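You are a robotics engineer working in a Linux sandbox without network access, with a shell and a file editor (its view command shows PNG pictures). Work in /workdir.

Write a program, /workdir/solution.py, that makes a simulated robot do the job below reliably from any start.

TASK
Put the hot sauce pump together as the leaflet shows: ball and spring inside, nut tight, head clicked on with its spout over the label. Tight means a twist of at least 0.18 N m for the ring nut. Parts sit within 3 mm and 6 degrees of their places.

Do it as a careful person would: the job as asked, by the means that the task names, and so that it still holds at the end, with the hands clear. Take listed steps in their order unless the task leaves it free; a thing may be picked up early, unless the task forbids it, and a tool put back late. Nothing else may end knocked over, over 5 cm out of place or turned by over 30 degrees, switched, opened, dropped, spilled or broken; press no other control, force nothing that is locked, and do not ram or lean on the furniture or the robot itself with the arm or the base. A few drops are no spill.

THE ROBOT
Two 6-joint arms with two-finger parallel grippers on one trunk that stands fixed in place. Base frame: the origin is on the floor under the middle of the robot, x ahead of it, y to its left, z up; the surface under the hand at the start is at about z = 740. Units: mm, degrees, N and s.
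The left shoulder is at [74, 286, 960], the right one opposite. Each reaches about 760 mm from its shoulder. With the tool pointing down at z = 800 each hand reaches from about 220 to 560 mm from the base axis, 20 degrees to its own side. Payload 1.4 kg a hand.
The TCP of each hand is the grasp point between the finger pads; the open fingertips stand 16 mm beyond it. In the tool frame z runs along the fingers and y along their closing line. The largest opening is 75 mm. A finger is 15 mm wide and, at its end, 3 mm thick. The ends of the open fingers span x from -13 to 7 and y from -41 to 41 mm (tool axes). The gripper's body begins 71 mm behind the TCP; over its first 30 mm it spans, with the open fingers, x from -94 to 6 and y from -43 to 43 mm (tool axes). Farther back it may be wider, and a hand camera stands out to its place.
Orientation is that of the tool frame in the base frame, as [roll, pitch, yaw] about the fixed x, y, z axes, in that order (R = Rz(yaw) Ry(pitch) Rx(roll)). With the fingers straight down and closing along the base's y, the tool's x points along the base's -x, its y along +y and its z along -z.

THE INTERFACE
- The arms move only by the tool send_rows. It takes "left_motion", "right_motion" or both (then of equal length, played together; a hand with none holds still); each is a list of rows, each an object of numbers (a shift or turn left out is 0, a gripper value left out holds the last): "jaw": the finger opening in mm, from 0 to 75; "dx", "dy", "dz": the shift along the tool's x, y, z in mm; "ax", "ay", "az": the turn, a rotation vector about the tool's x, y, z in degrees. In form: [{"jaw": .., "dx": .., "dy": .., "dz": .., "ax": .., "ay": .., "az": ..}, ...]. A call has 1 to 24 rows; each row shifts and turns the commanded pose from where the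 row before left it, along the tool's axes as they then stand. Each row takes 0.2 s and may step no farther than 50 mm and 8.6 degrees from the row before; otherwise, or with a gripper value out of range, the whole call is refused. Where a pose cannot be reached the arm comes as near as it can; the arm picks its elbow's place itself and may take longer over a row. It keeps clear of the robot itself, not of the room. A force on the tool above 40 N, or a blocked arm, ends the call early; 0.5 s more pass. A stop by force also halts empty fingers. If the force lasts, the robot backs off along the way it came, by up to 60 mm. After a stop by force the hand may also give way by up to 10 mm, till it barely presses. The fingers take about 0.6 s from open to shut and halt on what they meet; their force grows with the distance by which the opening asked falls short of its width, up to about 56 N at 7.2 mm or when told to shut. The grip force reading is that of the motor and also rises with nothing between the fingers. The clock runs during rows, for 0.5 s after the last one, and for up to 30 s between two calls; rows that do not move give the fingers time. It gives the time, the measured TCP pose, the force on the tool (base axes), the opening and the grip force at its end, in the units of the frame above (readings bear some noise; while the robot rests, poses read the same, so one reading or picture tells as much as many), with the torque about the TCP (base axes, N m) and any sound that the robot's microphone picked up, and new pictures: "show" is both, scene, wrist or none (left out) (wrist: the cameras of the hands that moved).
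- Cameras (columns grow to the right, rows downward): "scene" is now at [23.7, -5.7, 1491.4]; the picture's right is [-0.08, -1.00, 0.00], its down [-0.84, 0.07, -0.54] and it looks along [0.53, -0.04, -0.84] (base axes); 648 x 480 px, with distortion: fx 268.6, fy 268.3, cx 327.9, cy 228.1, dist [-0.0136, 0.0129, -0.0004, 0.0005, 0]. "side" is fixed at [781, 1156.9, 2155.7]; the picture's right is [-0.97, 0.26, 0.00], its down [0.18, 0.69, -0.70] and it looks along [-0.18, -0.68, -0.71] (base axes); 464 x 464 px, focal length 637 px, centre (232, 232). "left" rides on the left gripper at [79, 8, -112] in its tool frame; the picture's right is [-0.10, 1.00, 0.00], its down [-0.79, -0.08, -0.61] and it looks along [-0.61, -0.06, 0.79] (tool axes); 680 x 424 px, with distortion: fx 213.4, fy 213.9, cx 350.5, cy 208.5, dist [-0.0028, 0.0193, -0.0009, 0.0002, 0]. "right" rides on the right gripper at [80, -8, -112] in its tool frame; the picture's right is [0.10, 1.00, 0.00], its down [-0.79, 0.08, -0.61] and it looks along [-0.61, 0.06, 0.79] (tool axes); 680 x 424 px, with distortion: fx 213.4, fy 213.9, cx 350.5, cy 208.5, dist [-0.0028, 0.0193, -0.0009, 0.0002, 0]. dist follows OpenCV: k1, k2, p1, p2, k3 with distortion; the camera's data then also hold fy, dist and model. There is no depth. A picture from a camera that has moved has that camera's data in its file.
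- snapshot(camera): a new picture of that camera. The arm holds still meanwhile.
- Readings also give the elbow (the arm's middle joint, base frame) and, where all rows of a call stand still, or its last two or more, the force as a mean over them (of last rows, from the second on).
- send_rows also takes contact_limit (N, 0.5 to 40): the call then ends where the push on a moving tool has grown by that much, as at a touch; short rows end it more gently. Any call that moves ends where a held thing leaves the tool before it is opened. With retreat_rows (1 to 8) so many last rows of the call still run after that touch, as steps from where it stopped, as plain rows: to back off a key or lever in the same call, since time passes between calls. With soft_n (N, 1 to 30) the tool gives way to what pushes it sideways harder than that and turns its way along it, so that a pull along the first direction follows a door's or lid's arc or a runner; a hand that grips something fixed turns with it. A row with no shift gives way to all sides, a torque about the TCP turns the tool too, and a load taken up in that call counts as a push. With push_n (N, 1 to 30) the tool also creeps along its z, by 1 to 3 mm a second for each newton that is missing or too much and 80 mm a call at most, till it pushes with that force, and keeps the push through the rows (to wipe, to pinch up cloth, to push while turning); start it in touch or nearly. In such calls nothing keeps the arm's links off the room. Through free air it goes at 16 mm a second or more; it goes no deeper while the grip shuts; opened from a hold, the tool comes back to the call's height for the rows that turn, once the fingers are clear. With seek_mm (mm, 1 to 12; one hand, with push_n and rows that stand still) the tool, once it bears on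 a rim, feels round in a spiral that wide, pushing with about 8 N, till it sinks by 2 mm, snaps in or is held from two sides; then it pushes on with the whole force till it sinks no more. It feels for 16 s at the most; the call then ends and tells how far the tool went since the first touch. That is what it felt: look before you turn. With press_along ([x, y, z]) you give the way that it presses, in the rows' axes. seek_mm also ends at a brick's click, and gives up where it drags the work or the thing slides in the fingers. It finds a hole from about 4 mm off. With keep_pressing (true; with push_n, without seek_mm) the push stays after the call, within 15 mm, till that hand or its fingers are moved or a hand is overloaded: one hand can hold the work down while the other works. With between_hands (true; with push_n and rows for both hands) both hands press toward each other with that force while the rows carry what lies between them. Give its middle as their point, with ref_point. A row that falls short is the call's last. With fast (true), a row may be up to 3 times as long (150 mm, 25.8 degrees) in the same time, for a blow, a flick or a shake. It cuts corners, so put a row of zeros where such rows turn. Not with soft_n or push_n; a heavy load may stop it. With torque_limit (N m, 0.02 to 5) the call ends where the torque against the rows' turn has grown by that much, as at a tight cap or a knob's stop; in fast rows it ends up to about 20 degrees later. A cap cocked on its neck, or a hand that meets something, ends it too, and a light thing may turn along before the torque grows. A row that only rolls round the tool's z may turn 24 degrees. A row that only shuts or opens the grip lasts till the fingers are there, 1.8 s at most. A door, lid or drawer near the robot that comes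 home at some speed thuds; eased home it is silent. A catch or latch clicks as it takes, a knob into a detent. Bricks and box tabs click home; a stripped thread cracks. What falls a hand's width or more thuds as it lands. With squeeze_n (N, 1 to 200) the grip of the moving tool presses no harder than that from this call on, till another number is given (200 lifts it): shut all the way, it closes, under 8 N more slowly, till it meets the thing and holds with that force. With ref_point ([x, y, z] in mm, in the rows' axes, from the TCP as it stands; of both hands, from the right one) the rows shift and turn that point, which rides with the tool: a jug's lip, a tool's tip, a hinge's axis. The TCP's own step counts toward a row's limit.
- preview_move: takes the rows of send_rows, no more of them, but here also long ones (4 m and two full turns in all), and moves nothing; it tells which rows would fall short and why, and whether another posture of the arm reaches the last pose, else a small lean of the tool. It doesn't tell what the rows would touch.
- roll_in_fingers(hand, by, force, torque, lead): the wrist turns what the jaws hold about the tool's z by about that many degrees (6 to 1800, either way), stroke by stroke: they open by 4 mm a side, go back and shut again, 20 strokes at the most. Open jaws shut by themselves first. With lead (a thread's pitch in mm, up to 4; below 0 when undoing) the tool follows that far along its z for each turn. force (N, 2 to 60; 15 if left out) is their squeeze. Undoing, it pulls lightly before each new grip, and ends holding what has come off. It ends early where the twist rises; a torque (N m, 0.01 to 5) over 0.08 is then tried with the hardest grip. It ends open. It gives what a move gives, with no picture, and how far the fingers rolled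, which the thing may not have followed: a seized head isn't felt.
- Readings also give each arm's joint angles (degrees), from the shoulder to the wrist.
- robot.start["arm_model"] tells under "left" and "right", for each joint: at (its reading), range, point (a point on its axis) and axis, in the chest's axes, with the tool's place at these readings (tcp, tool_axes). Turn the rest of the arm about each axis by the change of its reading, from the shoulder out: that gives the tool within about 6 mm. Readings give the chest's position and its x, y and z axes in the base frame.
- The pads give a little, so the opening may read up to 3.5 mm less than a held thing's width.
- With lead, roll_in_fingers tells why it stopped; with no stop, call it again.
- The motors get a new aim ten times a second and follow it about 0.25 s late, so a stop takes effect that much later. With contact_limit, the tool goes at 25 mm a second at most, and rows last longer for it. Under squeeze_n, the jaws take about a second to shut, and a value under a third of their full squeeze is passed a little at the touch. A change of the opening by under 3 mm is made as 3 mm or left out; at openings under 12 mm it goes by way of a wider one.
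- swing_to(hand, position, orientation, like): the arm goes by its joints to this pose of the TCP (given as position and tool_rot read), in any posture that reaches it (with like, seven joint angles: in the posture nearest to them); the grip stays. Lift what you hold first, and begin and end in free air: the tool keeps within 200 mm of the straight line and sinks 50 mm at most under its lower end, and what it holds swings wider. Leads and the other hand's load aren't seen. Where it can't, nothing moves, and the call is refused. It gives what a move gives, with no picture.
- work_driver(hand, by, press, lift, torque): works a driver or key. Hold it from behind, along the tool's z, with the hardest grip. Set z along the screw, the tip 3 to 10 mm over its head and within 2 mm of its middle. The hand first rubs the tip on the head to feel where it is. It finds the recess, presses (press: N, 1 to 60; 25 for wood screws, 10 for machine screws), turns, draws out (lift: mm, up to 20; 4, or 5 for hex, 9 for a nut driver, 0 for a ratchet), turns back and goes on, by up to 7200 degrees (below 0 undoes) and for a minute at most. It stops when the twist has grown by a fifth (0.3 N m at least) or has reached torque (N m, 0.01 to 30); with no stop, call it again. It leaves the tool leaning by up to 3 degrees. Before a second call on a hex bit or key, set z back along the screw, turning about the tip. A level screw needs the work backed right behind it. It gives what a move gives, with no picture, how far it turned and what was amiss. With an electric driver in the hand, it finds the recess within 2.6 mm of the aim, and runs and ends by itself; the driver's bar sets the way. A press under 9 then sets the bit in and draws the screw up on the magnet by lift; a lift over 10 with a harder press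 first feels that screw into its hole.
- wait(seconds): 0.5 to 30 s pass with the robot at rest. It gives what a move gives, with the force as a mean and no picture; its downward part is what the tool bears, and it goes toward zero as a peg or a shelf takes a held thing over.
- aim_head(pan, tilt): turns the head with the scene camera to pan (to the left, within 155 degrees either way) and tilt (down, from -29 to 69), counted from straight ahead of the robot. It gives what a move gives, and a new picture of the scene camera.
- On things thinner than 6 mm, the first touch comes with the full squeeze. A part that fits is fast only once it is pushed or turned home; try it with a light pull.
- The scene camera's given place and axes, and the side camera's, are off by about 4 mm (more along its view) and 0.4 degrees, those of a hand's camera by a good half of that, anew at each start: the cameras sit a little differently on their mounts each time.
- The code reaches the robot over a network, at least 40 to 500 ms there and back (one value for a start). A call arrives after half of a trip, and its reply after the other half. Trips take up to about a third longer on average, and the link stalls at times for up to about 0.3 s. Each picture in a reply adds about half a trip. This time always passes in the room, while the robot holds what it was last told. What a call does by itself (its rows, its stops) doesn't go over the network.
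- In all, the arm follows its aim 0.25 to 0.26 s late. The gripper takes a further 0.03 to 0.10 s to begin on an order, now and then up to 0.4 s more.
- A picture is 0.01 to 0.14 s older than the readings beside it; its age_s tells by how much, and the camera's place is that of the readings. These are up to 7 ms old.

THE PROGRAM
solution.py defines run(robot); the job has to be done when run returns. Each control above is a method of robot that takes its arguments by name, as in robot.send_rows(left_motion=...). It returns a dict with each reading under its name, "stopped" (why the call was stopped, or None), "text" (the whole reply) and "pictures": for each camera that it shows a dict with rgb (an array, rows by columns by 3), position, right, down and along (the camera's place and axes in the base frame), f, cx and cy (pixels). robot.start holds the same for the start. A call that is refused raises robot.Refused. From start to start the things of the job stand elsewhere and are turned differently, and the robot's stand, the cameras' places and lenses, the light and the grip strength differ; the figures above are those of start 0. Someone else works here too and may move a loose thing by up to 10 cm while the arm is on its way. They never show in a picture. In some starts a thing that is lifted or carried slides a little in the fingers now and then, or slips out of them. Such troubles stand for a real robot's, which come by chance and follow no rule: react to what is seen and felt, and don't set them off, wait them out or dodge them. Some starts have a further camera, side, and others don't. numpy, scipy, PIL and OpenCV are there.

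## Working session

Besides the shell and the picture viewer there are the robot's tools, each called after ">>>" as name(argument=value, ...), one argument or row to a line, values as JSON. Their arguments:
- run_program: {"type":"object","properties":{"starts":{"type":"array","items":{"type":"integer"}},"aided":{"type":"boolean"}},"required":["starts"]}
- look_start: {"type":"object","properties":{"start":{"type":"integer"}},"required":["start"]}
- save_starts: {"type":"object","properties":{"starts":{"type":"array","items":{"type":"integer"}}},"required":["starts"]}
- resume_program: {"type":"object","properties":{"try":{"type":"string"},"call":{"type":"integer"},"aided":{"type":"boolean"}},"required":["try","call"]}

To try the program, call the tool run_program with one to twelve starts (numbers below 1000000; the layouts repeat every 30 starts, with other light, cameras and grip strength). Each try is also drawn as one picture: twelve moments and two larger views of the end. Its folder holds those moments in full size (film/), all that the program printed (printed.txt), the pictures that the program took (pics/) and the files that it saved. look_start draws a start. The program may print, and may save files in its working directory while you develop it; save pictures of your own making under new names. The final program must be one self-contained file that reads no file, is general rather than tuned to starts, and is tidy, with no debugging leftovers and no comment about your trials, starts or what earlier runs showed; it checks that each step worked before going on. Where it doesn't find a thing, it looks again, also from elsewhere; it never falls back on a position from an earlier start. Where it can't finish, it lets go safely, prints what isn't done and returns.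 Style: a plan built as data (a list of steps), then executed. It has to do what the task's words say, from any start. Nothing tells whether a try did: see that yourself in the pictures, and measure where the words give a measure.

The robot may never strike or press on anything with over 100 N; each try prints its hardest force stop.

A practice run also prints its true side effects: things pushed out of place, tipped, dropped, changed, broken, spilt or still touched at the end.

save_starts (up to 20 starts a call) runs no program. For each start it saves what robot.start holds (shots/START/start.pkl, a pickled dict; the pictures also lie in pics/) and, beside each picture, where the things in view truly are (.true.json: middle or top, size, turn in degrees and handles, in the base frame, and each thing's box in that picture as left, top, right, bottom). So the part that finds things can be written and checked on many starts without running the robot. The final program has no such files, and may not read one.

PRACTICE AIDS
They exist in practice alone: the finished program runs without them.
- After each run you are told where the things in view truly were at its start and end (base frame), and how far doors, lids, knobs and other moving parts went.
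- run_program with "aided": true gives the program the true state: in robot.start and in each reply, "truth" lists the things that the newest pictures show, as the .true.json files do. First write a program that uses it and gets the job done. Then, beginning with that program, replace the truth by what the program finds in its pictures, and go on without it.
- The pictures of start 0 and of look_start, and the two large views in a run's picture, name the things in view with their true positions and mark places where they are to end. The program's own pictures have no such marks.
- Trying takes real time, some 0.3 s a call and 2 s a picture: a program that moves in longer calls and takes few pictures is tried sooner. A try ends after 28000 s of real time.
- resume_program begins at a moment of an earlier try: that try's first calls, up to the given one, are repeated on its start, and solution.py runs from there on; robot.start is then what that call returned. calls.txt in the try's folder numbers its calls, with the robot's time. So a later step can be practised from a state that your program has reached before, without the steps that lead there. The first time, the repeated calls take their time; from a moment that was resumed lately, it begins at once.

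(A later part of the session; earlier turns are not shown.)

```bash
cd /workdir && cat src/m_assembly.py src/g_rig.py
```

```text
# --------------------------------------------------------------------------- putting the pump together

BLOCKED = 5.2           # a part that stays this far above its aim rests on something
JUST_RELEASED = (1.5, 1.5, 3.0, 1.5, 1.5, 3.0)
SEATED = (0.6, 0.6, 0.3, 0.2, 0.2, 4.0)
# Parts whose outline is lost in the barrel: the radius and height of a ring in there that each of them lights up,
# and how bright that ring is then at least, against the barrel's wall.
INSIDE = {BALL: (3.0, 18.0, 0.4), SPRING: (11.5, 29.0, 0.54)}
NUT_TORQUE = 0.25
NUT_PITCH = 3.0
NUT_HEAD_START = 25.0           # degrees by which the wrist is turned back before it rolls the nut
NUT_LEVELS = (25.0, 16.0)       # on the thread's start, and home
HEAD_PUSHES = (10, 16, 21, 25, 29, 33, 37, 44, 52, 60)
SPOUT_PLAY = 2.5
HEAD_LEANS = (2.8, 3.3, math.inf, math.inf)     # how far the head may lean at each look


@dataclass
class Fitting:
    """How a part goes to its place. Each level is a height of the part's foot in the frame of its base."""
    part: str
    base: str
    mouth: float            # the level at which it is lined up, just short of entering
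    play: float             # how far off the axis it may be there
    way: tuple              # the levels that it has to get down to
    further: tuple          # levels that it is taken to if it goes freely; it drops the rest of the way
    seat: float
    guide: str = None       # the part on whose axis it is lined up, if that is not its base
    steepest: float = 20.0  # the tool's greatest tilt


class Worker(Handler):
    def __init__(self, robot):
        super().__init__(robot)
        self.released = np.zeros(3)     # how far off its seat's axis the latest part was let go
        self.entered = set()            # the parts that were last let go at their places
        self.clicked = False

    def level(self, base, height, spin=0.0, guide=None):
        """The upright pose at a level, in line with the middle of the guide's top, turned from the jar by the spin."""
        world, guide = self.world, guide or base
        place = flat(carry(world.pose(guide), KINDS[guide].height * Z)) + (world.pose(base)[2, 3] + height) * Z
        return frame(place, on_table(world.pose(JAR))[:3, :3] @ turn(spin * Z))

    def fetch(self, fitting):
        """A move that takes a part to its place; where there is none, the part is first stood within easy reach."""
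        name, last = fitting.part, (fitting.mouth, *fitting.way, *fitting.further)[-1]
        goals = [self.level(fitting.base, last, spin) for spin in np.arange(0, 360, KINDS[name].symmetry or 360)]

        def direct(pose):
            return self.planner.best_move(name, pose, goals, fitting.mouth - last + 20, fitting.steepest)

        for _ in range(4):
            self.locate_all()
            move = direct(self.world.pose(name))
            if move.hand:
                return move
            hands = [hand for hand in HANDS if reach_to(hand, goals[0][:3, 3]) < 450]
            self.relay(name, hands or HANDS, onward=lambda pose: direct(pose).cost)
        raise Trouble(f"the {name} cannot be brought to the jar")

    def insert(self, fitting, move):
        """Line the held part up and lower it, trying again where it catches."""
        hand, name, root = move.hand, fitting.part, self.world.root(JAR)
        spin = turn_of(self.level(JAR, 0)[:3, :3].T @ move.goal()[:3, :3])[2]

        def goal(height):
            return self.level(fitting.base, height, spin, fitting.guide)

        def bring(height, **options):
            """Ease the part to a level; gives what it misses that by."""
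            self.rig.ease(hand, self.tool_for(hand, name, goal(height)), show="wrist", **options)
            if height >= fitting.mouth:
                self.rig.learn_sag(hand)
            self.eyes.study(hand, name if name in INSIDE else None)
            self.check_hold(hand, name)
            self.note("brought", height, self.miss(name, goal(height)))
            return self.miss(name, goal(height))

        def sinks(height):
            return bring(height, pace=1.5, shake=0.9, fade=6)[2] < BLOCKED

        def feels_in(height):
            self.rig.feel_down(hand)
            self.eyes.look(hand)
            return sinks(height)

        for attempt in range(5):
            jar_seen = self.inspect(hand, name, self.tool_for(hand, name, goal(fitting.mouth + 20)))
            bring(fitting.mouth + 20, pace=10, fade=8)
            if not jar_seen and self.eyes.scores.get(root, 0) < GOOD_FIT:
                self.give_lost(root)
            for tries in range(8):
                miss = bring(fitting.mouth)
                if norm(miss[:2]) < fitting.play * (1 + 0.1 * tries) and abs(miss[2]) < 3:
                    break
            if all(sinks(height) or ((attempt or name == HEAD) and feels_in(height)) for height in fitting.way):
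                all(map(sinks, fitting.further))
                return
            bring(fitting.mouth + 20, pace=3)
        raise Trouble(f"the {name} does not go in")

    def press_home(self, hand, fitting):
        """Press the held head down, harder and harder, until it clicks on."""
        rig, name, seat = self.rig, fitting.part, self.level(fitting.base, fitting.seat)
        tool = self.tool_for(hand, name, seat)
        for push in HEAD_PUSHES:
            try:
                rig.ease(hand, tool, shake=0.3, fade=4, force=-push * Z)
            except Trouble:
                rig.anchor(hand)
            self.note("pressed", push, rig.reply[hand + "_wrist_force"], rig.sounds)
            self.check_hold(hand, name)
            if "snap" in rig.sounds or "click" in rig.sounds:
                break
        else:
            self.settle(hand, moved(tool, 9 * Z), pace=2)
            if self.miss(name, self.level(fitting.base, fitting.seat))[2] > BLOCKED:
                raise Trouble(f"the {name} does not click on")
        self.clicked = True
        self.world.put(name, self.level(fitting.base, fitting.seat), JUST_RELEASED, fitting.base)
        rig.ease(hand, moved(tool, Z), fade=8)

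    def install(self, fitting):
        """Take a part to its place and let go of it there."""
        name, world, move = fitting.part, self.world, self.fetch(fitting)
        self.note("fit", name, move.hand, move.cost, angle_between(move.grip[:3, 2], -Z))
        self.entered.discard(name)
        self.pick(name, move)
        self.rig.sounds = ""
        try:
            self.insert(fitting, move)
            if name == HEAD:
                self.press_home(move.hand, fitting)
        except Trouble:
            off_axis = flat(self.miss(name, self.level(fitting.base, 0))) if fitting.base in world.known() else 99 * X
            if self.holds(move.hand) or norm(off_axis) > 12:
                raise
            print(f"The {name} slipped out over its place.")
        seat = self.level(fitting.base, fitting.seat)
        self.released = np.clip(flat(self.miss(name, seat)), -0.8, 0.8)
        self.entered.add(name)
        self.eyes.ignored |= {name} & set(INSIDE)
        self.let_go(move.hand, name, moved(seat, self.released), JUST_RELEASED, fitting.base)

    def shows_inside(self, name):
        """Look straight down the barrel; tells whether a part shows in it."""
        world, top, options = self.world, self.level(BARREL, 104)[:3, 3], []
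        for hand in HANDS:
            axes = pointing(HEADINGS[:, None], (-10, -20)).reshape(-1, 3, 3)
            tools = frames(top + 140 * Z - axes @ world.nodes[camera_of(hand)].pose[:3, 3], axes)
            costs = self.planner.costs(hand, tools, 0, OPEN, self.planner.obstacles())
            options.append((costs.min() + 5 * self.is_parked(hand), hand, tools[costs.argmin()]))
        cost, hand, tool = min(options, key=lambda option: option[0])
        if not np.isfinite(cost):
            return False
        self.go_to(hand, tool)
        view, barrel = self.eyes.view, world.seen_from(BARREL, camera_of(hand))[0]
        radius, height, least = INSIDE[name]
        ring, wall = (sampled(view.colour, view.pixels(carry(barrel, r * spokes(24) + z * Z))).mean()
                      for r, z in ((radius, height), (14.2, 70)))
        self.note("inside", name, ring / wall, wall)
        return ring > least * wall

    def shows_outside(self, name):
        """Tell whether the latest picture, or one of a few others, shows a part about where it should be."""
        top = carry(self.world.pose(name), (KINDS[name].height + 6) * Z)
        if self.eyes.scores.get(name, 0) < GLIMPSE:
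            for stop in self.best_outlooks(top[None], 2):
                self.tour([stop])
                if self.eyes.scores.get(name, 0) > GLIMPSE:
                    break
        return self.eyes.scores.get(name, 0) > GLIMPSE

    def confirm(self, fitting):
        """Make sure that a part is seen on its seat."""
        name, world = fitting.part, self.world
        seen = self.shows_inside(name) if name in INSIDE else self.shows_outside(name)
        miss = self.miss(name, self.level(fitting.base, fitting.seat))
        amiss = norm(miss[:3]) > 6 or norm(miss[3:5]) > (2.5 if name == LID else 7)
        self.note("confirm", name, seen, self.eyes.scores.get(name), miss)
        self.eyes.ignored.discard(name)
        if not seen:
            self.lose(name)
            raise Trouble(f"the {name} does not show at its place")
        if (amiss and self.eyes.scores.get(name, 0) > 0.48) or (name == HEAD and not self.clicked):
            world.put(name, world.pose(name), JUST_RELEASED)
            raise Trouble(f"the {name} does not sit right")

    def fit(self, fitting):
        """Put a part in its place; one that was let go there and is nowhere else is in, even if it does not show.
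        Once the lid is on, the jar and the parts are tracked by it."""
        name, world = fitting.part, self.world
        self.locate(world.root(JAR))
        if name not in self.entered or name in (LID, HEAD) or self.search(name):
            if world.nodes[name].parent != fitting.base:
                self.install(fitting)
            if name != HEAD or not self.clicked:
                self.confirm(fitting)
        if name == LID:
            jar = on_table(world.pose(LID))
            world.put(LID, moved(jar, fitting.seat * Z), ON_TABLE)
            world.put(JAR, jar, np.full(6, 0.01), LID)
        else:
            world.put(name, moved(self.level(fitting.base, fitting.seat), self.released), SEATED, fitting.base)
        self.eyes.ignored |= {JAR, name} - {LID, BARREL, HEAD}

    def roll_nut(self, hand, degrees):
        """Turn the nut between the fingers; tells whether its twist has stopped them."""
        rig, world = self.rig, self.world
        reply = rig.take(rig.robot.roll_in_fingers(
            hand=hand, by=degrees, force=25, torque=NUT_TORQUE, lead=math.copysign(NUT_PITCH, degrees)))
        rig.lose_aim(hand)
        rig.set_jaw(hand, OPEN)
        rig.anchor(hand)
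        height = world.nodes[NUT].pose[2, 3] - math.copysign(reply["fingers rolled"], degrees) * NUT_PITCH / 360
        world.nodes[NUT].pose[2, 3] = np.clip(height, NUT_LEVELS[1], NUT_LEVELS[0])
        self.note("rolled", reply["fingers rolled"], height, rig.sounds)
        return "twist" in (reply["stopped"] or "")

    def tighten(self):
        """Screw the nut down until its twist stops the fingers twice running; if it binds early, back it off."""
        rig, world, stops = self.rig, self.world, 0
        self.locate(LID)
        hand = min(HANDS, key=lambda hand: reach_to(hand, world.pose(NUT)[:3, 3]))
        axes = pointing(bearing(world.pose(NUT)[:3, 3] - SHOULDER[hand]) + NUT_HEAD_START, 0)

        def tool(above=0.0):
            return frame(carry(world.pose(NUT), (KINDS[NUT].height + above) * Z), axes)

        def centre():
            for _ in range(3):
                self.settle(hand, tool())
                if norm(gap(world.pose(hand), tool())[:3]) < 2:
                    break

        rig.set_jaw(hand, OPEN)
        self.go_to(hand, tool(HOVER))
        self.expect(hand, LID)
        for _ in range(15):
            centre()
            stops = stops + 1 if self.roll_nut(hand, 200) else 0
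            if self.eyes.look(hand).get(LID, 0) < GOOD_FIT:
                centre()
                self.withdraw(hand)
                self.expect(hand, LID)
            if stops == 2:
                break
        cocked = stops == 2 and world.nodes[NUT].pose[2, 3] > NUT_LEVELS[1] + 3.5
        if cocked:
            centre()
            self.roll_nut(hand, -120 - (NUT_LEVELS[0] - world.nodes[NUT].pose[2, 3]) * 360 / NUT_PITCH)
        self.settle(hand, tool())
        self.withdraw(hand)
        if cocked or stops < 2:
            raise Trouble("the nut binds early" if cocked else "the nut does not tighten")

    def aim_spout(self):
        """Look at the head from above, and set it straight while it leans or its spout is not over the label."""
        rig, world = self.rig, self.world
        for lean in HEAD_LEANS:
            self.locate(LID)
            move = self.planner.best_move(HEAD, world.pose(HEAD), [self.level(HEAD, 0)], 0, 20)
            if not move.hand:
                raise Trouble("neither hand can reach the head")
            world.loosen(HEAD, JUST_RELEASED)
            self.go_to(move.hand, world.pose(HEAD) @ move.grip @ frame(-HOVER * Z))
            self.expect(move.hand, HEAD)
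            height = world.nodes[HEAD].pose[2, 3]
            miss = self.miss(HEAD, self.level(LID, height))
            self.note("spout", miss, height)
            if abs(miss[5]) < SPOUT_PLAY and norm(miss[3:5]) < lean:
                return
            self.close_on(HEAD, move)
            rig.ease(move.hand, self.level(LID, height) @ inverse(world.pose(HEAD)) @ world.pose(move.hand))
            self.let_go(move.hand, HEAD, self.level(LID, height), SEATED, LID)
        raise Trouble("the spout does not stay over the label")

    def clear_hands(self):
        for hand in HANDS:
            self.park(hand)

    def give_up(self):
        self.recover()
        self.clear_hands()


# --------------------------------------------------------------------------- moving the arms
# Postures are true joint angles; the motors are told them less the joint offsets known so far.
# The joints stick, so moves that must end accurately carry a fading shake that frees them.

STIFFNESS = np.array([1.4, 1.4, 1.4, 0.175, 0.175, 0.175])     # N m a degree
SHAKE = np.array([0.6, 1.5, -1.5, 1.4, 1.1, 2.2])
ROW_NAMES = ("dx", "dy", "dz", "ax", "ay", "az")
ROWS_A_CALL = 24
OPEN = 75.0


class Trouble(Exception):
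    """A step did not go as it should."""


def between(a, b, share):
    return nudged(a, share * gap(b, a))


class Rig:
    def __init__(self, robot, world):
        self.robot, self.world = robot, world
        self.reply, self.aim, self.goal, self.trim = None, {}, {}, {hand: np.zeros(6) for hand in HANDS}
        self.sounds = ""
        self.take(robot.start)
        for hand in HANDS:
            self.lose_aim(hand)

    def take(self, reply, shaken=None):
        self.reply = reply
        self.sounds += reply.get("text", "").partition("heard:")[2].partition("\n")[0]
        for hand in HANDS:
            self.world.arm_moved(hand, np.delete(np.array(reply[hand + "_joint angles"], float), 2), hand == shaken)
        return reply

    def width(self, hand):
        return self.reply[hand + "_width"]

    def target(self, hand):
        """The tool pose that the arm was last sent to."""
        return tool_pose(hand, self.goal[hand])

    def read_pose(self, hand):
        axes = Rotation.from_euler("xyz", self.reply[hand + "_tool_rot"], degrees=True).as_matrix()
        return frame(self.reply[hand + "_position"], axes)

    def lose_aim(self, hand):
        """After a move that the robot ended by itself, carry on from where the arm stands."""
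        self.aim[hand] = tool_pose(hand, self.world.joints[hand])
        self.goal[hand] = self.world.posture(hand)

    def motor_angles(self, hand, postures):
        return np.clip(postures - self.world.error[hand][:6] + self.trim[hand], JOINT_LOW + 0.5, JOINT_HIGH - 0.5)

    def play(self, hand, postures, extra=0.0, jaw=None, shaken=False, **options):
        """Send one row for each posture, with extra degrees on top of each."""
        postures = np.array(postures)
        rows = []
        for pose in tool_pose(hand, self.motor_angles(hand, postures) + extra):
            step = inverse(self.aim[hand]) @ pose
            count = math.ceil(max(norm(step[:3, 3]) / 48, norm(turn_of(step)) / 8.3, 0.1))
            for share in np.arange(count):
                part = inverse(between(np.eye(4), step, share / count)) @ between(np.eye(4), step, (share + 1) / count)
                rows.append(dict(zip(ROW_NAMES, map(float, np.r_[part[:3, 3], turn_of(part)]))))
            self.aim[hand] = pose
        self.goal[hand] = postures[-1]
        if jaw is not None:
            rows[0]["jaw"] = float(jaw)
        show = options.pop("show", "none")
        for first in range(0, len(rows), ROWS_A_CALL):
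            last = first + ROWS_A_CALL >= len(rows)
            reply = self.robot.send_rows(**{hand + "_motion": rows[first:first + ROWS_A_CALL]}, **options,
                                         show=show if last else "none")
            self.take(reply, hand if shaken else None)
            if reply["stopped"]:
                self.lose_aim(hand)
                raise Trouble(f"the {hand} arm stopped: {reply['stopped']}")
        return reply

    def hold(self, hand, count=1, **options):
        """Rows that leave the aim where it is."""
        row = {"dz": 0.0} if "jaw" not in options else {"jaw": float(options.pop("jaw"))}
        return self.take(self.robot.send_rows(**{hand + "_motion": [row] * count}, **options))

    def set_jaw(self, hand, opening, **options):
        self.hold(hand, 3, jaw=np.clip(opening, 0, OPEN), **options)

    def anchor(self, hand):
        """Tell the robot the aim outright, so that later rows start from a known pose."""
        angles = self.motor_angles(hand, self.goal[hand])
        pose = tool_pose(hand, angles)
        try:
            self.take(self.robot.swing_to(
                hand=hand, position=pose[:3, 3].tolist(), like=np.insert(angles, 2, 0.0).tolist(),
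                orientation=Rotation.from_matrix(pose[:3, :3]).as_euler("xyz", degrees=True).tolist()))
            self.aim[hand] = pose
        except self.robot.Refused:
            pass

    def line_to(self, hand, pose, pace):
        """Postures along the straight line from the present goal to a tool pose."""
        start = self.target(hand)
        step = gap(pose, start)
        count = math.ceil(max(norm(step[:3]) / pace, norm(step[3:]) / (pace / 4), 0.1))
        postures = posture_for(hand, np.array([nudged(start, step * (i + 1) / count) for i in range(count)]))
        if room_in_joints(postures).min() < -2:
            raise Trouble(f"the {hand} arm cannot reach that far")
        return postures

    def ease(self, hand, pose, pace=6.0, shake=1.0, fade=14, force=(0, 0, 0), **options):
        """Go straight to a pose, exerting the force, under a shake that then fades out."""
        postures = self.line_to(hand, pose, pace)
        postures = np.r_[postures, np.tile(postures[-1], (fade + 1, 1))]
        left = np.arange(len(postures))[::-1]
        beat = np.where((left[:, None] + np.array([1, 0, 0, 0, 1, 1])) // 2 % 2, 1, -1)
        size = SHAKE + (0, max(0.0, math.sin(math.radians(postures[-1, 1])) - 0.4), 0, 0, 0, 0)
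        extra = shake * size * beat * np.minimum(left / fade, 1)[:, None] ** 0.8
        return self.play(hand, postures, extra + self.yielding(hand, postures[-1], force), shaken=True, **options)

    def feel_down(self, hand):
        """Let the robot feel for the hole under what the hand holds."""
        down = -self.world.pose(hand)[2, :3]
        self.hold(hand, 3, push_n=8, seek_mm=5, press_along=down.tolist())
        self.lose_aim(hand)
        self.anchor(hand)

    def learn_sag(self, hand):
        """After an eased move in free air: aim off by part of what the joints still fall short."""
        short = self.goal[hand] - self.world.joints[hand] - self.world.error[hand][:6]
        step = np.clip(short, -1.5, 1.5) * (0.3 + 0.5 * short ** 2 / (short ** 2 + 0.3))
        self.trim[hand] = np.clip(self.trim[hand] + step, -2.5, 2.5)

    def yielding(self, hand, posture, force):
        """Degrees by which to aim beyond a posture so that the TCP exerts this force."""
        tcp = tool_pose(hand, posture)[:3, 3]
        torques = [joint_sign(hand, i) * axes[:, JOINT_AXIS[i]] @ np.cross(tcp - place, force) / 1000
                   for i, (place, axes) in enumerate(joint_frames(hand, posture))]
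        return torques / STIFFNESS
```

```bash
cd /workdir && for f in dev/ep.py dev/ef.py dev/ef.sh dev/drop.py dev/d3.py dev/hook.py dev/hook2.py dev/d1.py dev/fall.sh dev/fd.py dev/look.py dev/base.py; do echo "=== $f"; cat $f; done; df -h /workdir | tail -1
```

```text
=== dev/ep.py
# search episodes from the logs: (run, name, pics, first of its search?)
exec(open('/workdir/dev/base.py').read())
import re
def episodes(run):
    out=[]; pics=[]; last=None; stage=0
    for l in open(rundir(run)+'/out.txt'):
        m=re.match(r' +pic (\d+)',l); f=re.search(r'\] found (\w+) (.*)',l)
        if m: pics.append(int(m.group(1)))
        elif f:
            if pics[0]>1 :
                if last!=f.group(1): stage=0; pics=pics[-5:]
                stage+=1; last=f.group(1)
                if stage<=2 and len(pics)<=9: out.append((run,last,list(pics),f.group(2)))
        elif 'shifted' not in l and 'label vote' not in l: pics=[]; last=None
        if f and pics[0]==1: pics=[1]
    return out
def truth_at(run,pics):
    tr={}
    for n in pics: tr.update({NAME.get(t['name'],t['name']):t for t in pickle.load(open('%s/w%03d.pkl'%(rundir(run),n),'rb'))[1].get('truth',[])})
    return tr
def load(run,pics):
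    shots=[]
    for n in pics:
        h,rep,w,v=shot(run,n); shots.append(Shot(h,w.joints[h],v))
    return w,shots,truth_at(run,pics)
def true_middle(w,tr,name):
    """the true middle in the world's gauge"""
    ns=[n for n in w.standing() if n in tr and n!=LEAFLET and not is_lying(w.pose(n)) and tr[n]['tilt']<3]; p=np.array(tr[name]['centre'],float)
    d=[(w.pose(n)[:3,3]-tpose(tr[n])[:3,3],1/(60+norm(tpose(tr[n])[:2,3]-p[:2]))**2) for n in ns]; d=[x for x in d if norm(x[0])<45]
    return p+(flat(sum(a*b for a,b in d)/sum(b for a,b in d)) if d else 0)
def middle(name,pose): return carry(pose,KINDS[name].height/2*Z+(-42.5*Y if name==HEAD else 0))
if __name__=='__main__' and sys.argv[0].endswith('ep.py'):
    E=[]
    for d in sorted(glob.glob('/workdir/runs/02[679]_*')+glob.glob('/workdir/runs/03*_*')):
        run='%s:%s'%(d[14:17],d.split('start')[1])
        if os.path.exists(d+'/out.txt'):
            try: E+=[e for e in episodes(run) if e[1] in truth_at(run,e[2])]
            except Exception as x: print(run,x)
    pickle.dump(E,open('/workdir/dev/ep.pkl','wb')); import collections; print(len(E),collections.Counter(e[1] for e in E))
=== dev/ef.py
# ef.py part k n : run the finder on episodes
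__name__='x'; exec(open('/workdir/dev/ep.py').read())
E=pickle.load(open('/workdir/dev/ep.pkl','rb')); want=sys.argv[1].split(','); k,N=int(sys.argv[2]),int(sys.argv[3])
for i,(run,name,pics,old) in list(enumerate(E))[k::N]:
    if name not in want and want!=['all'] and str(i) not in want: continue
    w,shots,tr=load(run,pics); t=tr[name]; p=true_middle(w,tr,name); t0=time.time()
    if name in w.known(): continue
    f=Finder(w).candidates(name,shots,p+(40,30,0),NEARBY)
    def good(c):
        tilt=angle_between(c.pose[:3,2],Z); tt_=t['tilt']
        if name in (SPRING,COLLAR): tilt,tt_=min(tilt,180-tilt),min(tt_,180-tt_)
        return norm(middle(name,c.pose)-p)<14 and (name==BALL or abs(tilt-tt_)<25)
    ok=bool(f) and good(f[0]) and f[0].score>GOOD_FIT+.05
    print(i,'ok ' if ok else 'BAD',run,name,'n%d'%len(pics),'tilt',t['tilt'],'%.0fs'%(time.time()-t0),' '.join('[%s%.2f %.2f%s]'%('*'*good(c),c.match,c.score,'L'*int(is_lying(c.pose))) for c in f[:4]),flush=True)
=== dev/ef.sh
cd /workdir; export OMP_NUM_THREADS=1 OPENBLAS_NUM_THREADS=1; (python dev/ef.py $1 0 2 > v/e0.txt 2>&1 & python dev/ef.py $1 1 2 > v/e1.txt 2>&1; wait); cat v/e0.txt v/e1.txt | sort -n > v/${2:-e}.txt; grep -c ' ok ' v/${2:-e}.txt; grep -v ' ok ' v/${2:-e}.txt | cut -c1-150
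=== dev/drop.py

# practice only: open the fingers in mid-carry, to see how things land and whether they are found again
class Drop: left=None; hand=None; rng=None; lost=0
_play=Rig.play
def _p(self,hand,postures,extra=0.0,jaw=None,shaken=False,**options):
    postures=np.array(postures)
    if Drop.left is not None and hand==Drop.hand and self.world.held_by(hand):
        if Drop.left<len(postures):
            k=Drop.left; Drop.left=None; options.pop('show',None); ex=np.broadcast_to(extra,postures.shape); name=self.world.held_by(hand)
            f=self.robot._r.send_rows; w=self.width(hand); n=min(k+3,len(postures)); first=max(0,n-20)
            if first: _play(self,hand,postures[:first],ex[:first])
            class R:
                def __getattr__(s,a): return getattr(rob,a)
                def send_rows(s,**a):
                    rows=a[hand+'_motion']; rows[max(0,len(rows)-3)]['jaw']=min(75.,w+4); return rob.send_rows(**a)
            rob=self.robot; self.robot=R()
            try: _play(self,hand,postures[first:n],ex[first:n])
            finally: self.robot=rob
            print('  DROP',name,'foot height',round(self.world.pose(name)[2,3]-TABLE),'at',self.world.pose(name)[:2,3].round())
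            self.set_jaw(hand,0); raise Trouble('the held thing left the tool (injected)')
        Drop.left-=len(postures)
    return _play(self,hand,postures,extra,jaw,shaken,**options)
Rig.play=_p
_pick=Handler.pick
def _pk(self,name,move):
    Drop.left=None
    if Drop.want(name): Drop.left,Drop.hand=int(Drop.rng.integers(7,28)),move.hand
    return _pick(self,name,move)
Handler.pick=_pk
=== dev/d3.py
def run(robot):
    robot=begin(robot); Drop.rng=np.random.default_rng(int(abs(robot.start['left_position'][0])*10)); Drop.want=lambda n:False
    try:
        w=Worker(robot)
        for step in PLAN[:2]: carry_out(w,step)
        for name in (LID,HEAD,NUT,PLUNGER,COLLAR,BARREL,SPRING,BALL):
            Drop.want=lambda n:n==name
            for k in range(3):
                try:
                    if name not in w.world.known(): break
                    w.relay(name,[other_hand(min(HANDS,key=lambda h:reach_to(h,w.world.pose(name)[:3,3]))),min(HANDS,key=lambda h:reach_to(h,w.world.pose(name)[:3,3]))][k%2:][:1]); print('  no drop'); continue
                except Trouble as e: pass
                try:
                    w.recover(); w.search(name)
                except Trouble: pass
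                t=Dev.truth[name]; known=name in w.world.known()
                print('LANDED',tt(name),'| est',(w.world.pose(name)[:3,3].round(),round(angle_between(w.world.pose(name)[:3,2],Z))) if known else None)
                if name in (LID,HEAD,NUT) and t['tilt']>4: break
            Drop.want=lambda n:False; Drop.left=None
            if name==LID and Dev.truth[LID]['tilt']<4: carry_out(w,PLAN[2])
    except Exception: traceback.print_exc(file=sys.stdout)
=== dev/hook.py

# ======================= development hooks
import sys, os, pickle, time, traceback
np.set_printoptions(precision=2, suppress=True, linewidth=170)
NAME={'steel sauce jar':JAR,'pump lid':LID,'pump barrel':BARREL,'valve ball':BALL,'pump spring':SPRING,'pump plunger':PLUNGER,'ring nut':NUT,'portion collar':COLLAR,'spout head':HEAD,'drying board':BOARD,'pump leaflet':LEAFLET}
def tpose(t):
    T=frame([*t['centre'][:2],t['foot_top_z'][0]],turn(Z*t['yaw']))
    if t['name']=='pump leaflet': return T@frame([0,-96.5,0])
    return T@frame([0,42.5,0]) if t['name']=='spout head' else T
import types
_m=sys.modules['sol']=types.ModuleType('sol')
for _k,_v in list(globals().items()):
    if isinstance(_v,type) and _v.__module__==__name__: _v.__module__='sol'; setattr(_m,_k,_v)
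class Dev: studying=False; n=0; calls=0; truth={}; log=[]; fits={}; worker=None; keep=True
class Proxy:
    def __init__(s,r): s._r=r; s.start=r.start; s.Refused=r.Refused; s.upd(r.start)
    def upd(s,x):
        for t in x.get('truth',[]) or []: Dev.truth[NAME.get(t['name'],t['name'])]=t
    def __getattr__(s,k):
        f=getattr(s._r,k)
        def g(**a):
            Dev.calls+=1; x=f(**a); s.upd(x)
            import re
            m=re.findall(r'(?im)^.*(?:sound|heard|click|thud|crack).*$',x.get('text',''))
            if m: print('   SOUND',m)
            if x.get('stopped'): print('   STOPPED',k,x['stopped'])
            return x
        return g
def tt(*names): return ' | '.join('%s %s z%s yaw%s tilt%s'%(n,[int(c) for c in Dev.truth[n]['centre'][:2]],[int(c) for c in Dev.truth[n]['foot_top_z']],Dev.truth[n]['yaw'],Dev.truth[n]['tilt']) for n in names if n in Dev.truth)
Candidate.__repr__=lambda c:'(%d %d %d m%.2f s%.2f%s)'%(*c.pose[:3,3],c.match,c.score,' L'*int(is_lying(c.pose)))
def _note(self,*a): print('  [%d %.0fs]'%(Dev.calls,self.rig.reply['clock']),*a); sys.stdout.flush()
Scout.note=_note
_fit=World.fit
def _f(self,view,hand,name,shape=None):
    f=_fit(self,view,hand,name,shape)
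    if name not in Dev.fits or not Dev.studying: Dev.fits[name]=f
    elif f.score>max(Dev.fits[name].score+.07,.5): print('      shifted',name,'%.2f->%.2f'%(Dev.fits[name].score,f.score),gap(f.pose,Dev.fits[name].pose)); Dev.fits[name]=f
    return f
World.fit=_f
_study=Eyes.study
def _s(self,hand,*a,**k):
    Dev.fits={}; Dev.n+=1
    if Dev.keep: pickle.dump((hand,{k:v for k,v in self.rig.reply.items() if k!='pictures'}|{'pictures':{hand:self.rig.reply['pictures'][hand]}},self.world),open('w%03d.pkl'%Dev.n,'wb'))
    Dev.studying=True; r=_study(self,hand,*a,**k); v=self.view; Dev.studying=False
    im=cv2.resize((255*(v.colour[:,:,::-1]/255.)**.75).astype(np.uint8),None,fx=2,fy=2,interpolation=cv2.INTER_CUBIC)
    for n,f in Dev.fits.items():
        if f.edges is None: continue
        for p in f.edges.pixels*2+.5: cv2.circle(im,tuple((p*8).astype(int)),7,(0,255,0) if f.score>GOOD_FIT else (255,0,255),-1,cv2.LINE_AA,3)
    cv2.imwrite('o%03d.jpg'%Dev.n,im[::-1,::-1],[1,88])
    print('    pic',Dev.n,hand[0],' '.join('%s %.2f'%x for x in self.scores.items())); return r
Eyes.study=_s
def _bare(v):
    v=copy.copy(v); v.__dict__={k:x for k,x in v.__dict__.items() if k in ('focal','centre','lens','free')}; return v
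def ckpt(w,tag):
    r=w.rig.robot; w.rig.robot=None; v=w.eyes.view; w.eyes.view=None; ov=w.eyes.open_view; w.eyes.open_view={h:_bare(x) for h,x in ov.items()}
    pickle.dump(w,open('ck_%s.pkl'%tag,'wb')); w.rig.robot=r; w.eyes.view=v; w.eyes.open_view=ov; print('CKPT',tag,'call',Dev.calls); sys.stdout.flush()
def restore(robot,path):
    w=pickle.load(open(path,'rb')); w.rig.robot=robot; w.planner.__dict__.setdefault('failed',[]); w.planner.margins=AMPLE; return w
def begin(robot):
    sys.stdout=open('out.txt','w',buffering=1); return Proxy(robot)
def from_truth(w):
    for n,t in Dev.truth.items():
        if n in KINDS and n not in w.world.known(): w.world.put(n,tpose(t),ON_TABLE)
_sag=Rig.learn_sag
def _ls(self,hand):
    0 and print('      sag goal',self.goal[hand].round(0),'short',self.goal[hand]-self.world.joints[hand]-self.world.error[hand][:6],'trim',self.trim[hand]); _sag(self,hand)
Rig.learn_sag=_ls
def refresh(w):
    w.rig.hold('right',show='both')
    for n in w.world.known():
        if w.world.nodes[n].parent is None and n in Dev.truth and norm(tpose(Dev.truth[n])[:2,3]-w.world.pose(n)[:2,3])>25: print('MOVED',n); w.world.put(n,tpose(Dev.truth[n]),ON_TABLE)
=== dev/hook2.py


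_carry_out=carry_out
def carry_out(worker,step):
    print('=====',step.what); t=time.process_time(); r=_carry_out(worker,step)
    n=step.fitting.part if step.fitting else HEAD if 'spout' in step.what else JAR
    print('  TRUTH',tt(*(KINDS if step in (PLAN[0],PLAN[-1]) else dict.fromkeys([n,JAR,PLUNGER if n in (NUT,COLLAR,HEAD) else n,NUT if 'nut' in step.what else n]))).replace(' | ','\n     | ' if step in (PLAN[0],PLAN[-1]) else ' | '),'cpu %.0f'%(time.process_time()-t))
    if step is PLAN[0]: print('  FOUND',' | '.join('%s %s'%(k,worker.world.pose(k)[:2,3].round()) for k in worker.world.known()))
    if step in PLAN: ckpt(worker,str(PLAN.index(step)))
    return r
for _c,_k,_i in ((Handler,'pick',0),(Handler,'set_down',1),(Handler,'drag_jar',None)):
    def _w(f=getattr(_c,_k),k=_k,i=_i):
        def g(self,*a,**kw):
            try: return f(self,*a,**kw)
            finally: print('   after',k,tt(JAR if i is None else a[i]))
        return g
    setattr(_c,_k,_w())
_ti=Trouble.__init__
def _tinit(s,*a): _ti(s,*a); print('  !! TROUBLE',*a,'@',' < '.join(f.name for f in traceback.extract_stack()[-2:-8:-1] if f.name not in ('g','_s')))
Trouble.__init__=_tinit
_rec=Handler.recover
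def _r2(self):
    e=sys.exc_info(); print('  recover; truth:',tt(*[n for n in KINDS if n not in (LEAFLET,BOARD)])); return _rec(self)
Handler.recover=_r2
=== dev/d1.py
_run=run
def run(robot):
    robot=begin(robot)
    try: _run(robot)
    except Exception: traceback.print_exc(file=sys.stdout)
=== dev/fall.sh
cd /workdir; S=${S:-"0 1 2 3 4 5 6 7 8 9 10 11 12 13 14 15 020:4 020:0"}; echo $S | tr ' ' '\n' | OMP_NUM_THREADS=1 xargs -P2 -I{} python dev/fd.py {} "$@" > v/f.txt 2>&1; sort -s -k1,1V v/f.txt | cut -c1-${W:-170}
=== dev/fd.py
exec(open('/workdir/dev/base.py').read())
class FakeRobot:
    Refused=Exception
    def __init__(s,st): s.start=st
def truth_of(s):
    log,tr=survey_of(s); return log,{NAME.get(k,k):v for k,v in tr.items()}
def aligned(W,tr):
    ns=[n for n in (LID,BOARD,JAR,NUT,HEAD,COLLAR) if n in W.known() and n in tr and norm(W.pose(n)[:2,3]-tpose(tr[n])[:2,3])<40]
    if len(ns)<3: return np.eye(4)
    a=np.array([W.pose(n)[:3,3] for n in ns]); b=np.array([tpose(tr[n])[:3,3] for n in ns]); p,q=a-a.mean(0),b-b.mean(0)
    R=turn(Z*math.degrees(math.atan2(np.cross(p,q)[:,2].sum(),(p*q).sum()))); return frame(b.mean(0)-R@a.mean(0),R)
def err(W,n,t,A):
    T=A@W.pose(n); 
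    if t['tilt']: return carry(T,Z*KINDS[n].height/2)[:2]-t['centre'][:2],angle_between(T[:3,2],Z)-t['tilt']
    g=gap(T,tpose(t)); return g[:3],(wrap(g[5],KINDS[n].symmetry) if KINDS[n].symmetry else angle_between(T[:3,2],Z))
def load(s):
    if ':' in str(s):
        P=[pickle.load(open('%s/w%03d.pkl'%(rundir(s),n),'rb')) for n in range(1,13)]; tr={}
        for h,rep,_ in P: tr.update({NAME.get(t['name'],t['name']):t for t in rep.get('truth',[])})
        w=Worker.__new__(Worker); w.world=P[0][2]; w.rig=Rig.__new__(Rig); w.rig.world=w.world; w.rig.sounds=''; e=w.eyes=Eyes.__new__(Eyes); e.rig,e.world,e.finger_fits,e.open_view=w.rig,w.world,dict.fromkeys(HANDS,0),{}
        w.planner=Planner(w.world); log=[None]+[p[:2] for p in P]
    else: log,tr=truth_of(int(s)); w=Worker(FakeRobot(log[0]))
    shots=[]
    for h,r in log[1:]:
        w.rig.take(r); shots.append(Shot(h,w.world.joints[h],w.eyes.develop(h)))
    return w,shots,tr
if __name__=='__main__':
  V=[a[1:] for a in sys.argv if a[0]=='-']
  for s in [a for a in sys.argv[1:] if a[0]!='-']:
    w,shots,tr=load(s); F=Finder(w.world); rep={}; doubt={}
    for n in KINDS:
        if n==LEAFLET:
            for g in F.guesses(LEAFLET,shots,TABLE*Z,math.inf)[:1]: w.world.put(LEAFLET,g.pose,ON_TABLE)
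            continue
        f=F.candidates(n,shots,TABLE*Z,math.inf); A=aligned(w.world,tr)
        rep[n]=' '.join('[%s%.2f %.2f%s]'%('*' if n in tr and norm(carry(A@x.pose,Z*KINDS[n].height/2)[:2]-(tr[n]['centre'][:2] if n!=HEAD else tpose(tr[n])[:2,3]))<20 else '',x.match,x.score,'L'*int(is_lying(x.pose))) for x in f)
        doubt[n]=not f or f[0].score<SURE_FIT or any(distinct(n,f[0].pose,o.pose) for o in f if o.rating()>f[0].rating()-.12)
        if f and f[0].score>GOOD_FIT+.05: F.accept(n,f[0].pose,shots)
    A=aligned(w.world,tr)
    for n in KINDS:
        if n not in tr: continue
        if n in w.world.known():
            e,a=err(w.world,n,tr[n],A); bad=norm(e)>(7 if n!=LEAFLET else 25) or abs(a)>6
        else: e,a,bad='NOT FOUND',0,True
        if bad or n in V or 'v' in V or doubt.get(n): print(s,'!!' if bad else '  ','??' if doubt.get(n) else '  ',n,np.round(e) if bad and n in w.world.known() else e if bad else '','%.1f'%a if bad else '',rep.get(n,''),flush=True)
    v=F.label_vote(shots)*(1 if abs(wrap(gap(w.world.pose(JAR),tpose(tr[JAR]))[5]))<90 else -1)
    if v<.15: print(s,'   label vote %.2f'%v)
=== dev/look.py
# look.py run:start x y z half n... : crops round a true place (via the world's camera estimate)
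exec(open('/workdir/dev/base.py').read())
p=np.array(list(map(float,sys.argv[2:5]))); half=float(sys.argv[5]); ims=[]
for n in map(int,sys.argv[6:]):
    h,rep,w,v=shot(sys.argv[1],n); a=carry(inverse(w.pose(camera_of(h))),p)
    if not v.shows(a[None])[0]: continue
    c=v.pixels(a); k=120/(half*213/a[2]); M=np.array([[-k,0,120+k*c[0]],[0,-k,120+k*c[1]]])
    row=[cv2.warpAffine(x,M,(240,240),flags=cv2.INTER_CUBIC) for x in ((255*(v.colour[:,:,::-1]/255.)**.75).astype(np.uint8),np.dstack([255*cue_image(v,'texture',1)]*3).astype(np.uint8))]
    im=np.vstack(row); cv2.putText(im,'%d %s %d'%(n,h[0],norm(a)),(3,14),0,.5,(0,255,255)); ims.append(im)
while len(ims)%8 and len(ims)>8: ims.append(0*ims[0])
cv2.imwrite('/workdir/v/a.png',np.vstack([np.hstack(ims[i:i+8]) for i in range(0,len(ims),8)]))
=== dev/base.py
import sys,glob,pickle,time,os
sys.path.insert(0,'/workdir/dev')
_ns=globals()
for _f in sorted(glob.glob('/workdir/src/*.py'))+['/workdir/dev/hook.py']: exec(compile(open(_f).read(),_f,'exec'),_ns)
from plot import grid,plot
def rundir(r): return '/workdir/runs/%s_start%s'%tuple(r.split(':'))
def shot(r,n):
    h,rep,w=pickle.load(open('%s/w%03d.pkl'%(rundir(r),n),'rb')); v=View(rep['pictures'][h])
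    v.cover([carry(inverse(w.nodes[camera_of(h)].pose),x) for x in gripper_hulls(rep[h+'_width'])]); return h,rep,w,v
def draw(v,fit,size=250,g=.7,text=None,dots=True):
    if fit.edges is None: return np.zeros((size,size,3),np.uint8)
    u=fit.edges.pixels; c=(u.min(0)+u.max(0))/2; h=(u.max(0)-u.min(0)).max()/2+8; k=size/2/h
    M=np.array([[-k,0,size/2+k*c[0]],[0,-k,size/2+k*c[1]]]); im=cv2.warpAffine((255*(v.colour[:,:,::-1]/255.)**g).astype(np.uint8),M,(size,size),flags=cv2.INTER_CUBIC)
    for p in u@M[:,:2].T+M[:,2] if dots else []: cv2.circle(im,tuple((p*8).astype(int)),7,(0,255,0),-1,cv2.LINE_AA,3)
    cv2.putText(im,text or '%.2f'%fit.score,(3,14),0,.5,(0,255,255)); return im
def survey_of(s):
    f=sorted(glob.glob('/workdir/runs/*_start%d/survey.pkl'%s))[0]; log,fr,tr=pickle.load(open(f,'rb')); return log,tr
/dev/vda        252G   16G   66G  19% /
```

```bash
cd /workdir && cat src/c_kinematics.py; grep -v " ok" v/base.txt | head -60
```

```text
# --------------------------------------------------------------------------- the arms' build

HANDS = ("left", "right")
MIRROR = {"left": -1, "right": 1}
SHOULDER = {"left": np.array([60.0, 300.0, 959.6]), "right": np.array([60.0, -300.0, 959.6])}
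JOINT_LOW = np.array([-148.0, -88.0, 2.0, -88.0, 2.0, -118.0])
JOINT_HIGH = np.array([173.0, 118.0, 175.0, 88.0, 178.0, 118.0])
JOINT_ZERO = np.array([0.0, 0.0, 0.0, 0.0, 90.0, 0.0])
JOINT_AXIS = (2, 1, 1, 1, 0, 2)
LINK = np.array([(0, 0, 0), (20.5, 0, 0), (0, 0, 264), (-60, 0, 244.9), (0, 0, 74), (0, 0, 166)], float)
TCP_OFFSET = np.array([44.0, 0.0, 0.0])
FINGER_TIP = 16.0
FINGER_BACK = 6.0
# A finger's sections in the tool frame: z, its thickness, and x of its slanted edge.
FINGER = np.array([(16, 3.0, -2.0), (13, 3.6, -5.2), (6, 4.9, -11.9), (-4, 6.5, -19.6), (-15, 9.2, -26.4),
                   (-30, 15.8, -36.4), (-45, 22.0, -47.5), (-71, 32.0, -94.0)])
FINGER_CORNERS = np.array([(FINGER_BACK, 0, FINGER_TIP), (FINGER[0, 2], 0, FINGER_TIP)])


def about(axis, degrees):
    """Rotation matrices about x, y or z (0, 1, 2), for any array of angles."""
    a = np.radians(degrees)
    i, j = (axis + 1) % 3, (axis + 2) % 3
    m = np.zeros(np.shape(a) + (3, 3))
    m[..., axis, axis] = 1
    m[..., i, i] = m[..., j, j] = np.cos(a)
    m[..., j, i], m[..., i, j] = np.sin(a), -np.sin(a)
    return m


def frames(positions, axes):
    poses = np.zeros(np.broadcast_shapes(np.shape(positions)[:-1], np.shape(axes)[:-2]) + (4, 4))
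    poses[..., :3, :3], poses[..., :3, 3], poses[..., 3, 3] = axes, positions, 1
    return poses


def joint_sign(hand, index):
    return 1 if JOINT_AXIS[index] == 1 else MIRROR[hand]


def joint_frames(hand, joints):
    """Place and axes of each joint, for any array of postures."""
    joints = np.asarray(joints, float)
    place, axes, found = SHOULDER[hand], np.eye(3), []
    for i, axis in enumerate(JOINT_AXIS):
        place = place + axes @ LINK[i]
        axes = axes @ about(axis, joint_sign(hand, i) * (joints[..., i] - JOINT_ZERO[i]))
        found.append((place, axes))
    return found


def tool_pose(hand, joints):
    place, axes = joint_frames(hand, joints)[-1]
    return frames(place + axes @ TCP_OFFSET, axes)


def posture_for(hand, poses):
    """Joint angles for any array of tool poses; not-a-number where a pose is out of reach."""
    axes = poses[..., :3, :3]
    wrist = poses[..., :3, 3] - axes @ (TCP_OFFSET + LINK[5]) - SHOULDER[hand]
    heading = np.degrees(np.arctan2(wrist[..., 1], wrist[..., 0]))
    axes = about(2, -heading) @ axes
    side = -np.degrees(np.arcsin(np.clip(axes[..., 1, 2], -1, 1)))
    pitch = np.arctan2(axes[..., 0, 2], axes[..., 2, 2]) % (2 * math.pi)
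    rest = about(0, -side) @ about(1, -np.degrees(pitch)) @ axes
    roll = np.degrees(np.arctan2(rest[..., 1, 0], rest[..., 0, 0]))
    out = np.hypot(wrist[..., 0], wrist[..., 1]) - LINK[1, 0] - LINK[4, 2] * np.sin(pitch)
    up = wrist[..., 2] - LINK[4, 2] * np.cos(pitch)
    upper, fore = norm(LINK[2]), norm(LINK[3])
    cosine = (out ** 2 + up ** 2 - upper ** 2 - fore ** 2) / (2 * upper * fore)
    bend = np.arccos(np.where(np.abs(cosine) <= 1, cosine, np.nan))
    shoulder = np.degrees(np.arctan2(out, up) - np.arctan2(fore * np.sin(bend), upper + fore * np.cos(bend)))
    elbow = np.degrees(bend + math.atan2(-LINK[3, 0], LINK[3, 2]))
    m = MIRROR[hand]
    return np.stack([m * heading, shoulder, elbow, np.degrees(pitch) - shoulder - elbow, 90 + m * side, m * roll], -1)


def room_in_joints(joints):
    """Degrees to the nearest joint stop or to a straight elbow; far below zero when out of reach."""
    room = np.minimum(joints - JOINT_LOW, JOINT_HIGH - joints).min(-1)
    return np.nan_to_num(np.minimum(room, (joints[..., 2] - 22.0) / 2), nan=-90.0)


def pointing(heading, tilt):
    """Tool axes with the fingers down, leaning by tilt toward the heading, and the camera behind them."""
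    return about(2, heading) @ about(1, -np.asarray(tilt, float)) @ np.diag([-1.0, 1.0, -1.0])


def finger_outline(opening):
    """The fingers' edges as the hand's own camera sees them."""
    lines = []
    for side in (-1, 1):
        back = [np.array([FINGER_BACK, side * (opening / 2 + thick), z]) for z, thick, _ in FINGER[1:-1]]
        slant = [np.array([x, side * opening / 2, z]) for z, _, x in FINGER[1:-1]]
        lines += [(a, b, side * Y) for a, b in zip(back, back[1:])]
        lines += [(a, b, -side * Y) for a, b in zip(slant, slant[1:])]
    return Shape([Wires(lines)], DARK)


def gripper_hulls(opening):
    """Corner points of convex pieces that cover the gripper, in the tool frame."""
    hulls = [np.array([(x, y, z) for x in (-94, 8) for y in (-50, 50) for z in (-68, -100)], float)]
    for side in (-1, 1):
        rings = [[(FINGER_BACK, side * opening / 2, z), (FINGER_BACK, side * (opening / 2 + thick), z),
                  (x, side * opening / 2, z)] for z, thick, x in FINGER]
        hulls += [np.array(a + b) for a, b in zip(rings, rings[1:])]
    return hulls


def hand_spheres(opening):
    """Centres and radii of spheres that cover the fingers, the gripper's body and the camera, in the tool frame."""
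    spheres = []
    for z in (14, 9, 3, -4, -12, -21, -31, -43, -57):
        thick, slant = (np.interp(-z, -FINGER[:, 0], FINGER[:, i]) for i in (1, 2))
        r = thick / 2
        for x in np.linspace(FINGER_BACK - r, slant + r, 2 if z > 0 else 3):
            spheres += [(x, side * (opening / 2 + r), z, r - min(z, 0) / 15) for side in (-1, 1)]
    spheres += [(x, y, -86, 22) for x in (-78, -44, -10) for y in (-40, 0, 40)]
    spheres += [(-44, 0, -120, 45), (-44, 0, -166, 48), (20, 0, -128, 22), (52, 0, -128, 20)]
    spheres += [(87, y, -118, 20) for y in (-14, 14)]
    return np.array(spheres, float)


def arm_spheres(hand, joints, spheres):
    """Centres, for any array of postures, and radii of the given tool-frame spheres and of those along the arm."""
    chain = joint_frames(hand, joints)
    place, axes = chain[-1]
    on_tool = place[..., None, :] + (spheres[:, :3] + TCP_OFFSET) @ np.swapaxes(axes, -1, -2)
    on_links = [chain[3][0] + share * (chain[2][0] - chain[3][0]) for share in (0, 0.25, 0.5, 0.75, 1)]
    return np.concatenate([on_tool, np.stack(on_links, -2)], -2), np.r_[spheres[:, 3], np.full(len(on_links), 55.0)]


0 BAD 026:31 nut n5 tilt 0 0s [0.34 0.25]
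1 BAD 026:31 nut n9 tilt 0 1s [0.29 0.17]
42 BAD 029:54 plunger n5 tilt 95 2s [*0.71 0.33L] [*0.67 0.28L] [0.55 0.21] [0.25 0.26]
51 BAD 031:82 head n5 tilt 0 1s [0.64 0.80] [0.48 0.44]
54 BAD 031:86 nut n5 tilt 0 1s [0.35 0.18]
55 BAD 031:86 nut n9 tilt 0 1s [0.25 0.17] [0.25 0.15]
56 BAD 032:82 head n5 tilt 0 1s [0.64 0.79] [0.48 0.44]
57 BAD 032:82 head n5 tilt 177 2s [0.39 0.46] [0.37 0.37] [0.29 0.31] [0.38 0.27]
58 BAD 032:82 head n9 tilt 177 3s [0.45 0.54] [0.41 0.30] [0.39 0.29] [0.31 0.27]
59 BAD 032:82 head n5 tilt 177 2s [0.65 0.49] [0.43 0.34]
60 BAD 032:82 head n9 tilt 177 2s [0.59 0.49] [0.43 0.50] [0.44 0.31]
61 BAD 032:82 head n5 tilt 177 2s [0.66 0.48] [0.48 0.47] [0.44 0.34]
62 BAD 032:82 head n9 tilt 177 2s [0.60 0.50] [0.44 0.49] [0.45 0.31]
63 BAD 032:82 head n5 tilt 177 2s [0.67 0.48] [0.48 0.48] [0.45 0.36]
64 BAD 032:82 head n9 tilt 177 2s [0.60 0.50] [0.44 0.50] [0.45 0.32]
65 BAD 032:82 head n5 tilt 177 2s [0.66 0.50] [0.44 0.34]
66 BAD 032:82 head n9 tilt 177 2s [0.61 0.52] [0.46 0.52] [0.46 0.31]
67 BAD 032:82 head n5 tilt 177 2s [0.66 0.50] [0.52 0.49] [0.45 0.35]
68 BAD 032:82 head n9 tilt 177 2s [0.47 0.52] [0.60 0.46] [0.45 0.30]
69 BAD 032:82 head n5 tilt 177 2s [0.65 0.50] [0.50 0.49] [0.44 0.34]
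70 BAD 032:82 head n9 tilt 177 2s [0.60 0.52] [0.47 0.52] [0.45 0.31]
71 BAD 033:77 lid n5 tilt 10 2s [0.69 0.33] [0.50 0.23] [0.56 0.20] [0.51 0.11]
72 BAD 033:77 lid n9 tilt 10 2s [*0.68 0.26] [0.54 0.22] [0.53 0.21] [0.51 0.17]
76 BAD 033:77 nut n5 tilt 164 2s [0.48 0.36] [0.41 0.26] [0.38 0.18] [0.38 0.18]
77 BAD 033:77 nut n9 tilt 164 2s [0.49 0.35] [0.44 0.20] [0.41 0.16] [0.35 0.14]
86 BAD 033:77 barrel n5 tilt 87 4s [0.47 0.15] [0.64 0.10] [0.25 0.18] [0.37 0.15L]
87 BAD 033:77 barrel n9 tilt 87 6s [0.36 0.18L] [0.45 0.15] [0.36 0.15L] [0.19 0.17]
88 BAD 033:77 spring n5 tilt 10 1s [0.43 0.49] [0.48 0.45L] [0.49 0.39L] [0.49 0.36L]
89 BAD 033:77 spring n9 tilt 10 2s [0.46 0.42L] [0.46 0.40L] [0.43 0.40] [0.43 0.32L]
90 BAD 033:77 spring n5 tilt 10 1s [0.41 0.48] [0.47 0.38L] [0.43 0.39L] [0.47 0.37L]
91 BAD 033:77 spring n9 tilt 10 2s [0.39 0.51] [0.46 0.40L] [0.46 0.39L] [0.42 0.34L]
98 BAD 033:83 head n5 tilt 177 1s [0.71 0.58]
101 BAD 033:83 nut n5 tilt 180 0s [0.85 0.65]
115 BAD 033:83 spring n9 tilt 90 1s [*0.74 0.37L] [*0.74 0.37L] [0.56 0.22] [*0.66 0.17L]
117 BAD 033:83 spring n9 tilt 90 1s [*0.73 0.38L] [*0.73 0.36L] [0.59 0.28] [*0.65 0.12L]
123 BAD 033:87 head n5 tilt 177 2s [0.68 0.41] [0.45 0.25] [0.45 0.16]
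124 BAD 033:87 head n9 tilt 177 3s [0.69 0.41] [0.45 0.22] [0.45 0.21] [0.45 0.20]
137 BAD 033:87 barrel n5 tilt 87 2s [*0.41 0.32L] [0.31 0.32L] [*0.38 0.27L] [0.39 0.23]
145 BAD 033:87 ball n5 tilt 0 0s [0.26 0.33] [0.32 0.21]
146 BAD 033:87 ball n5 tilt 0 0s 
```

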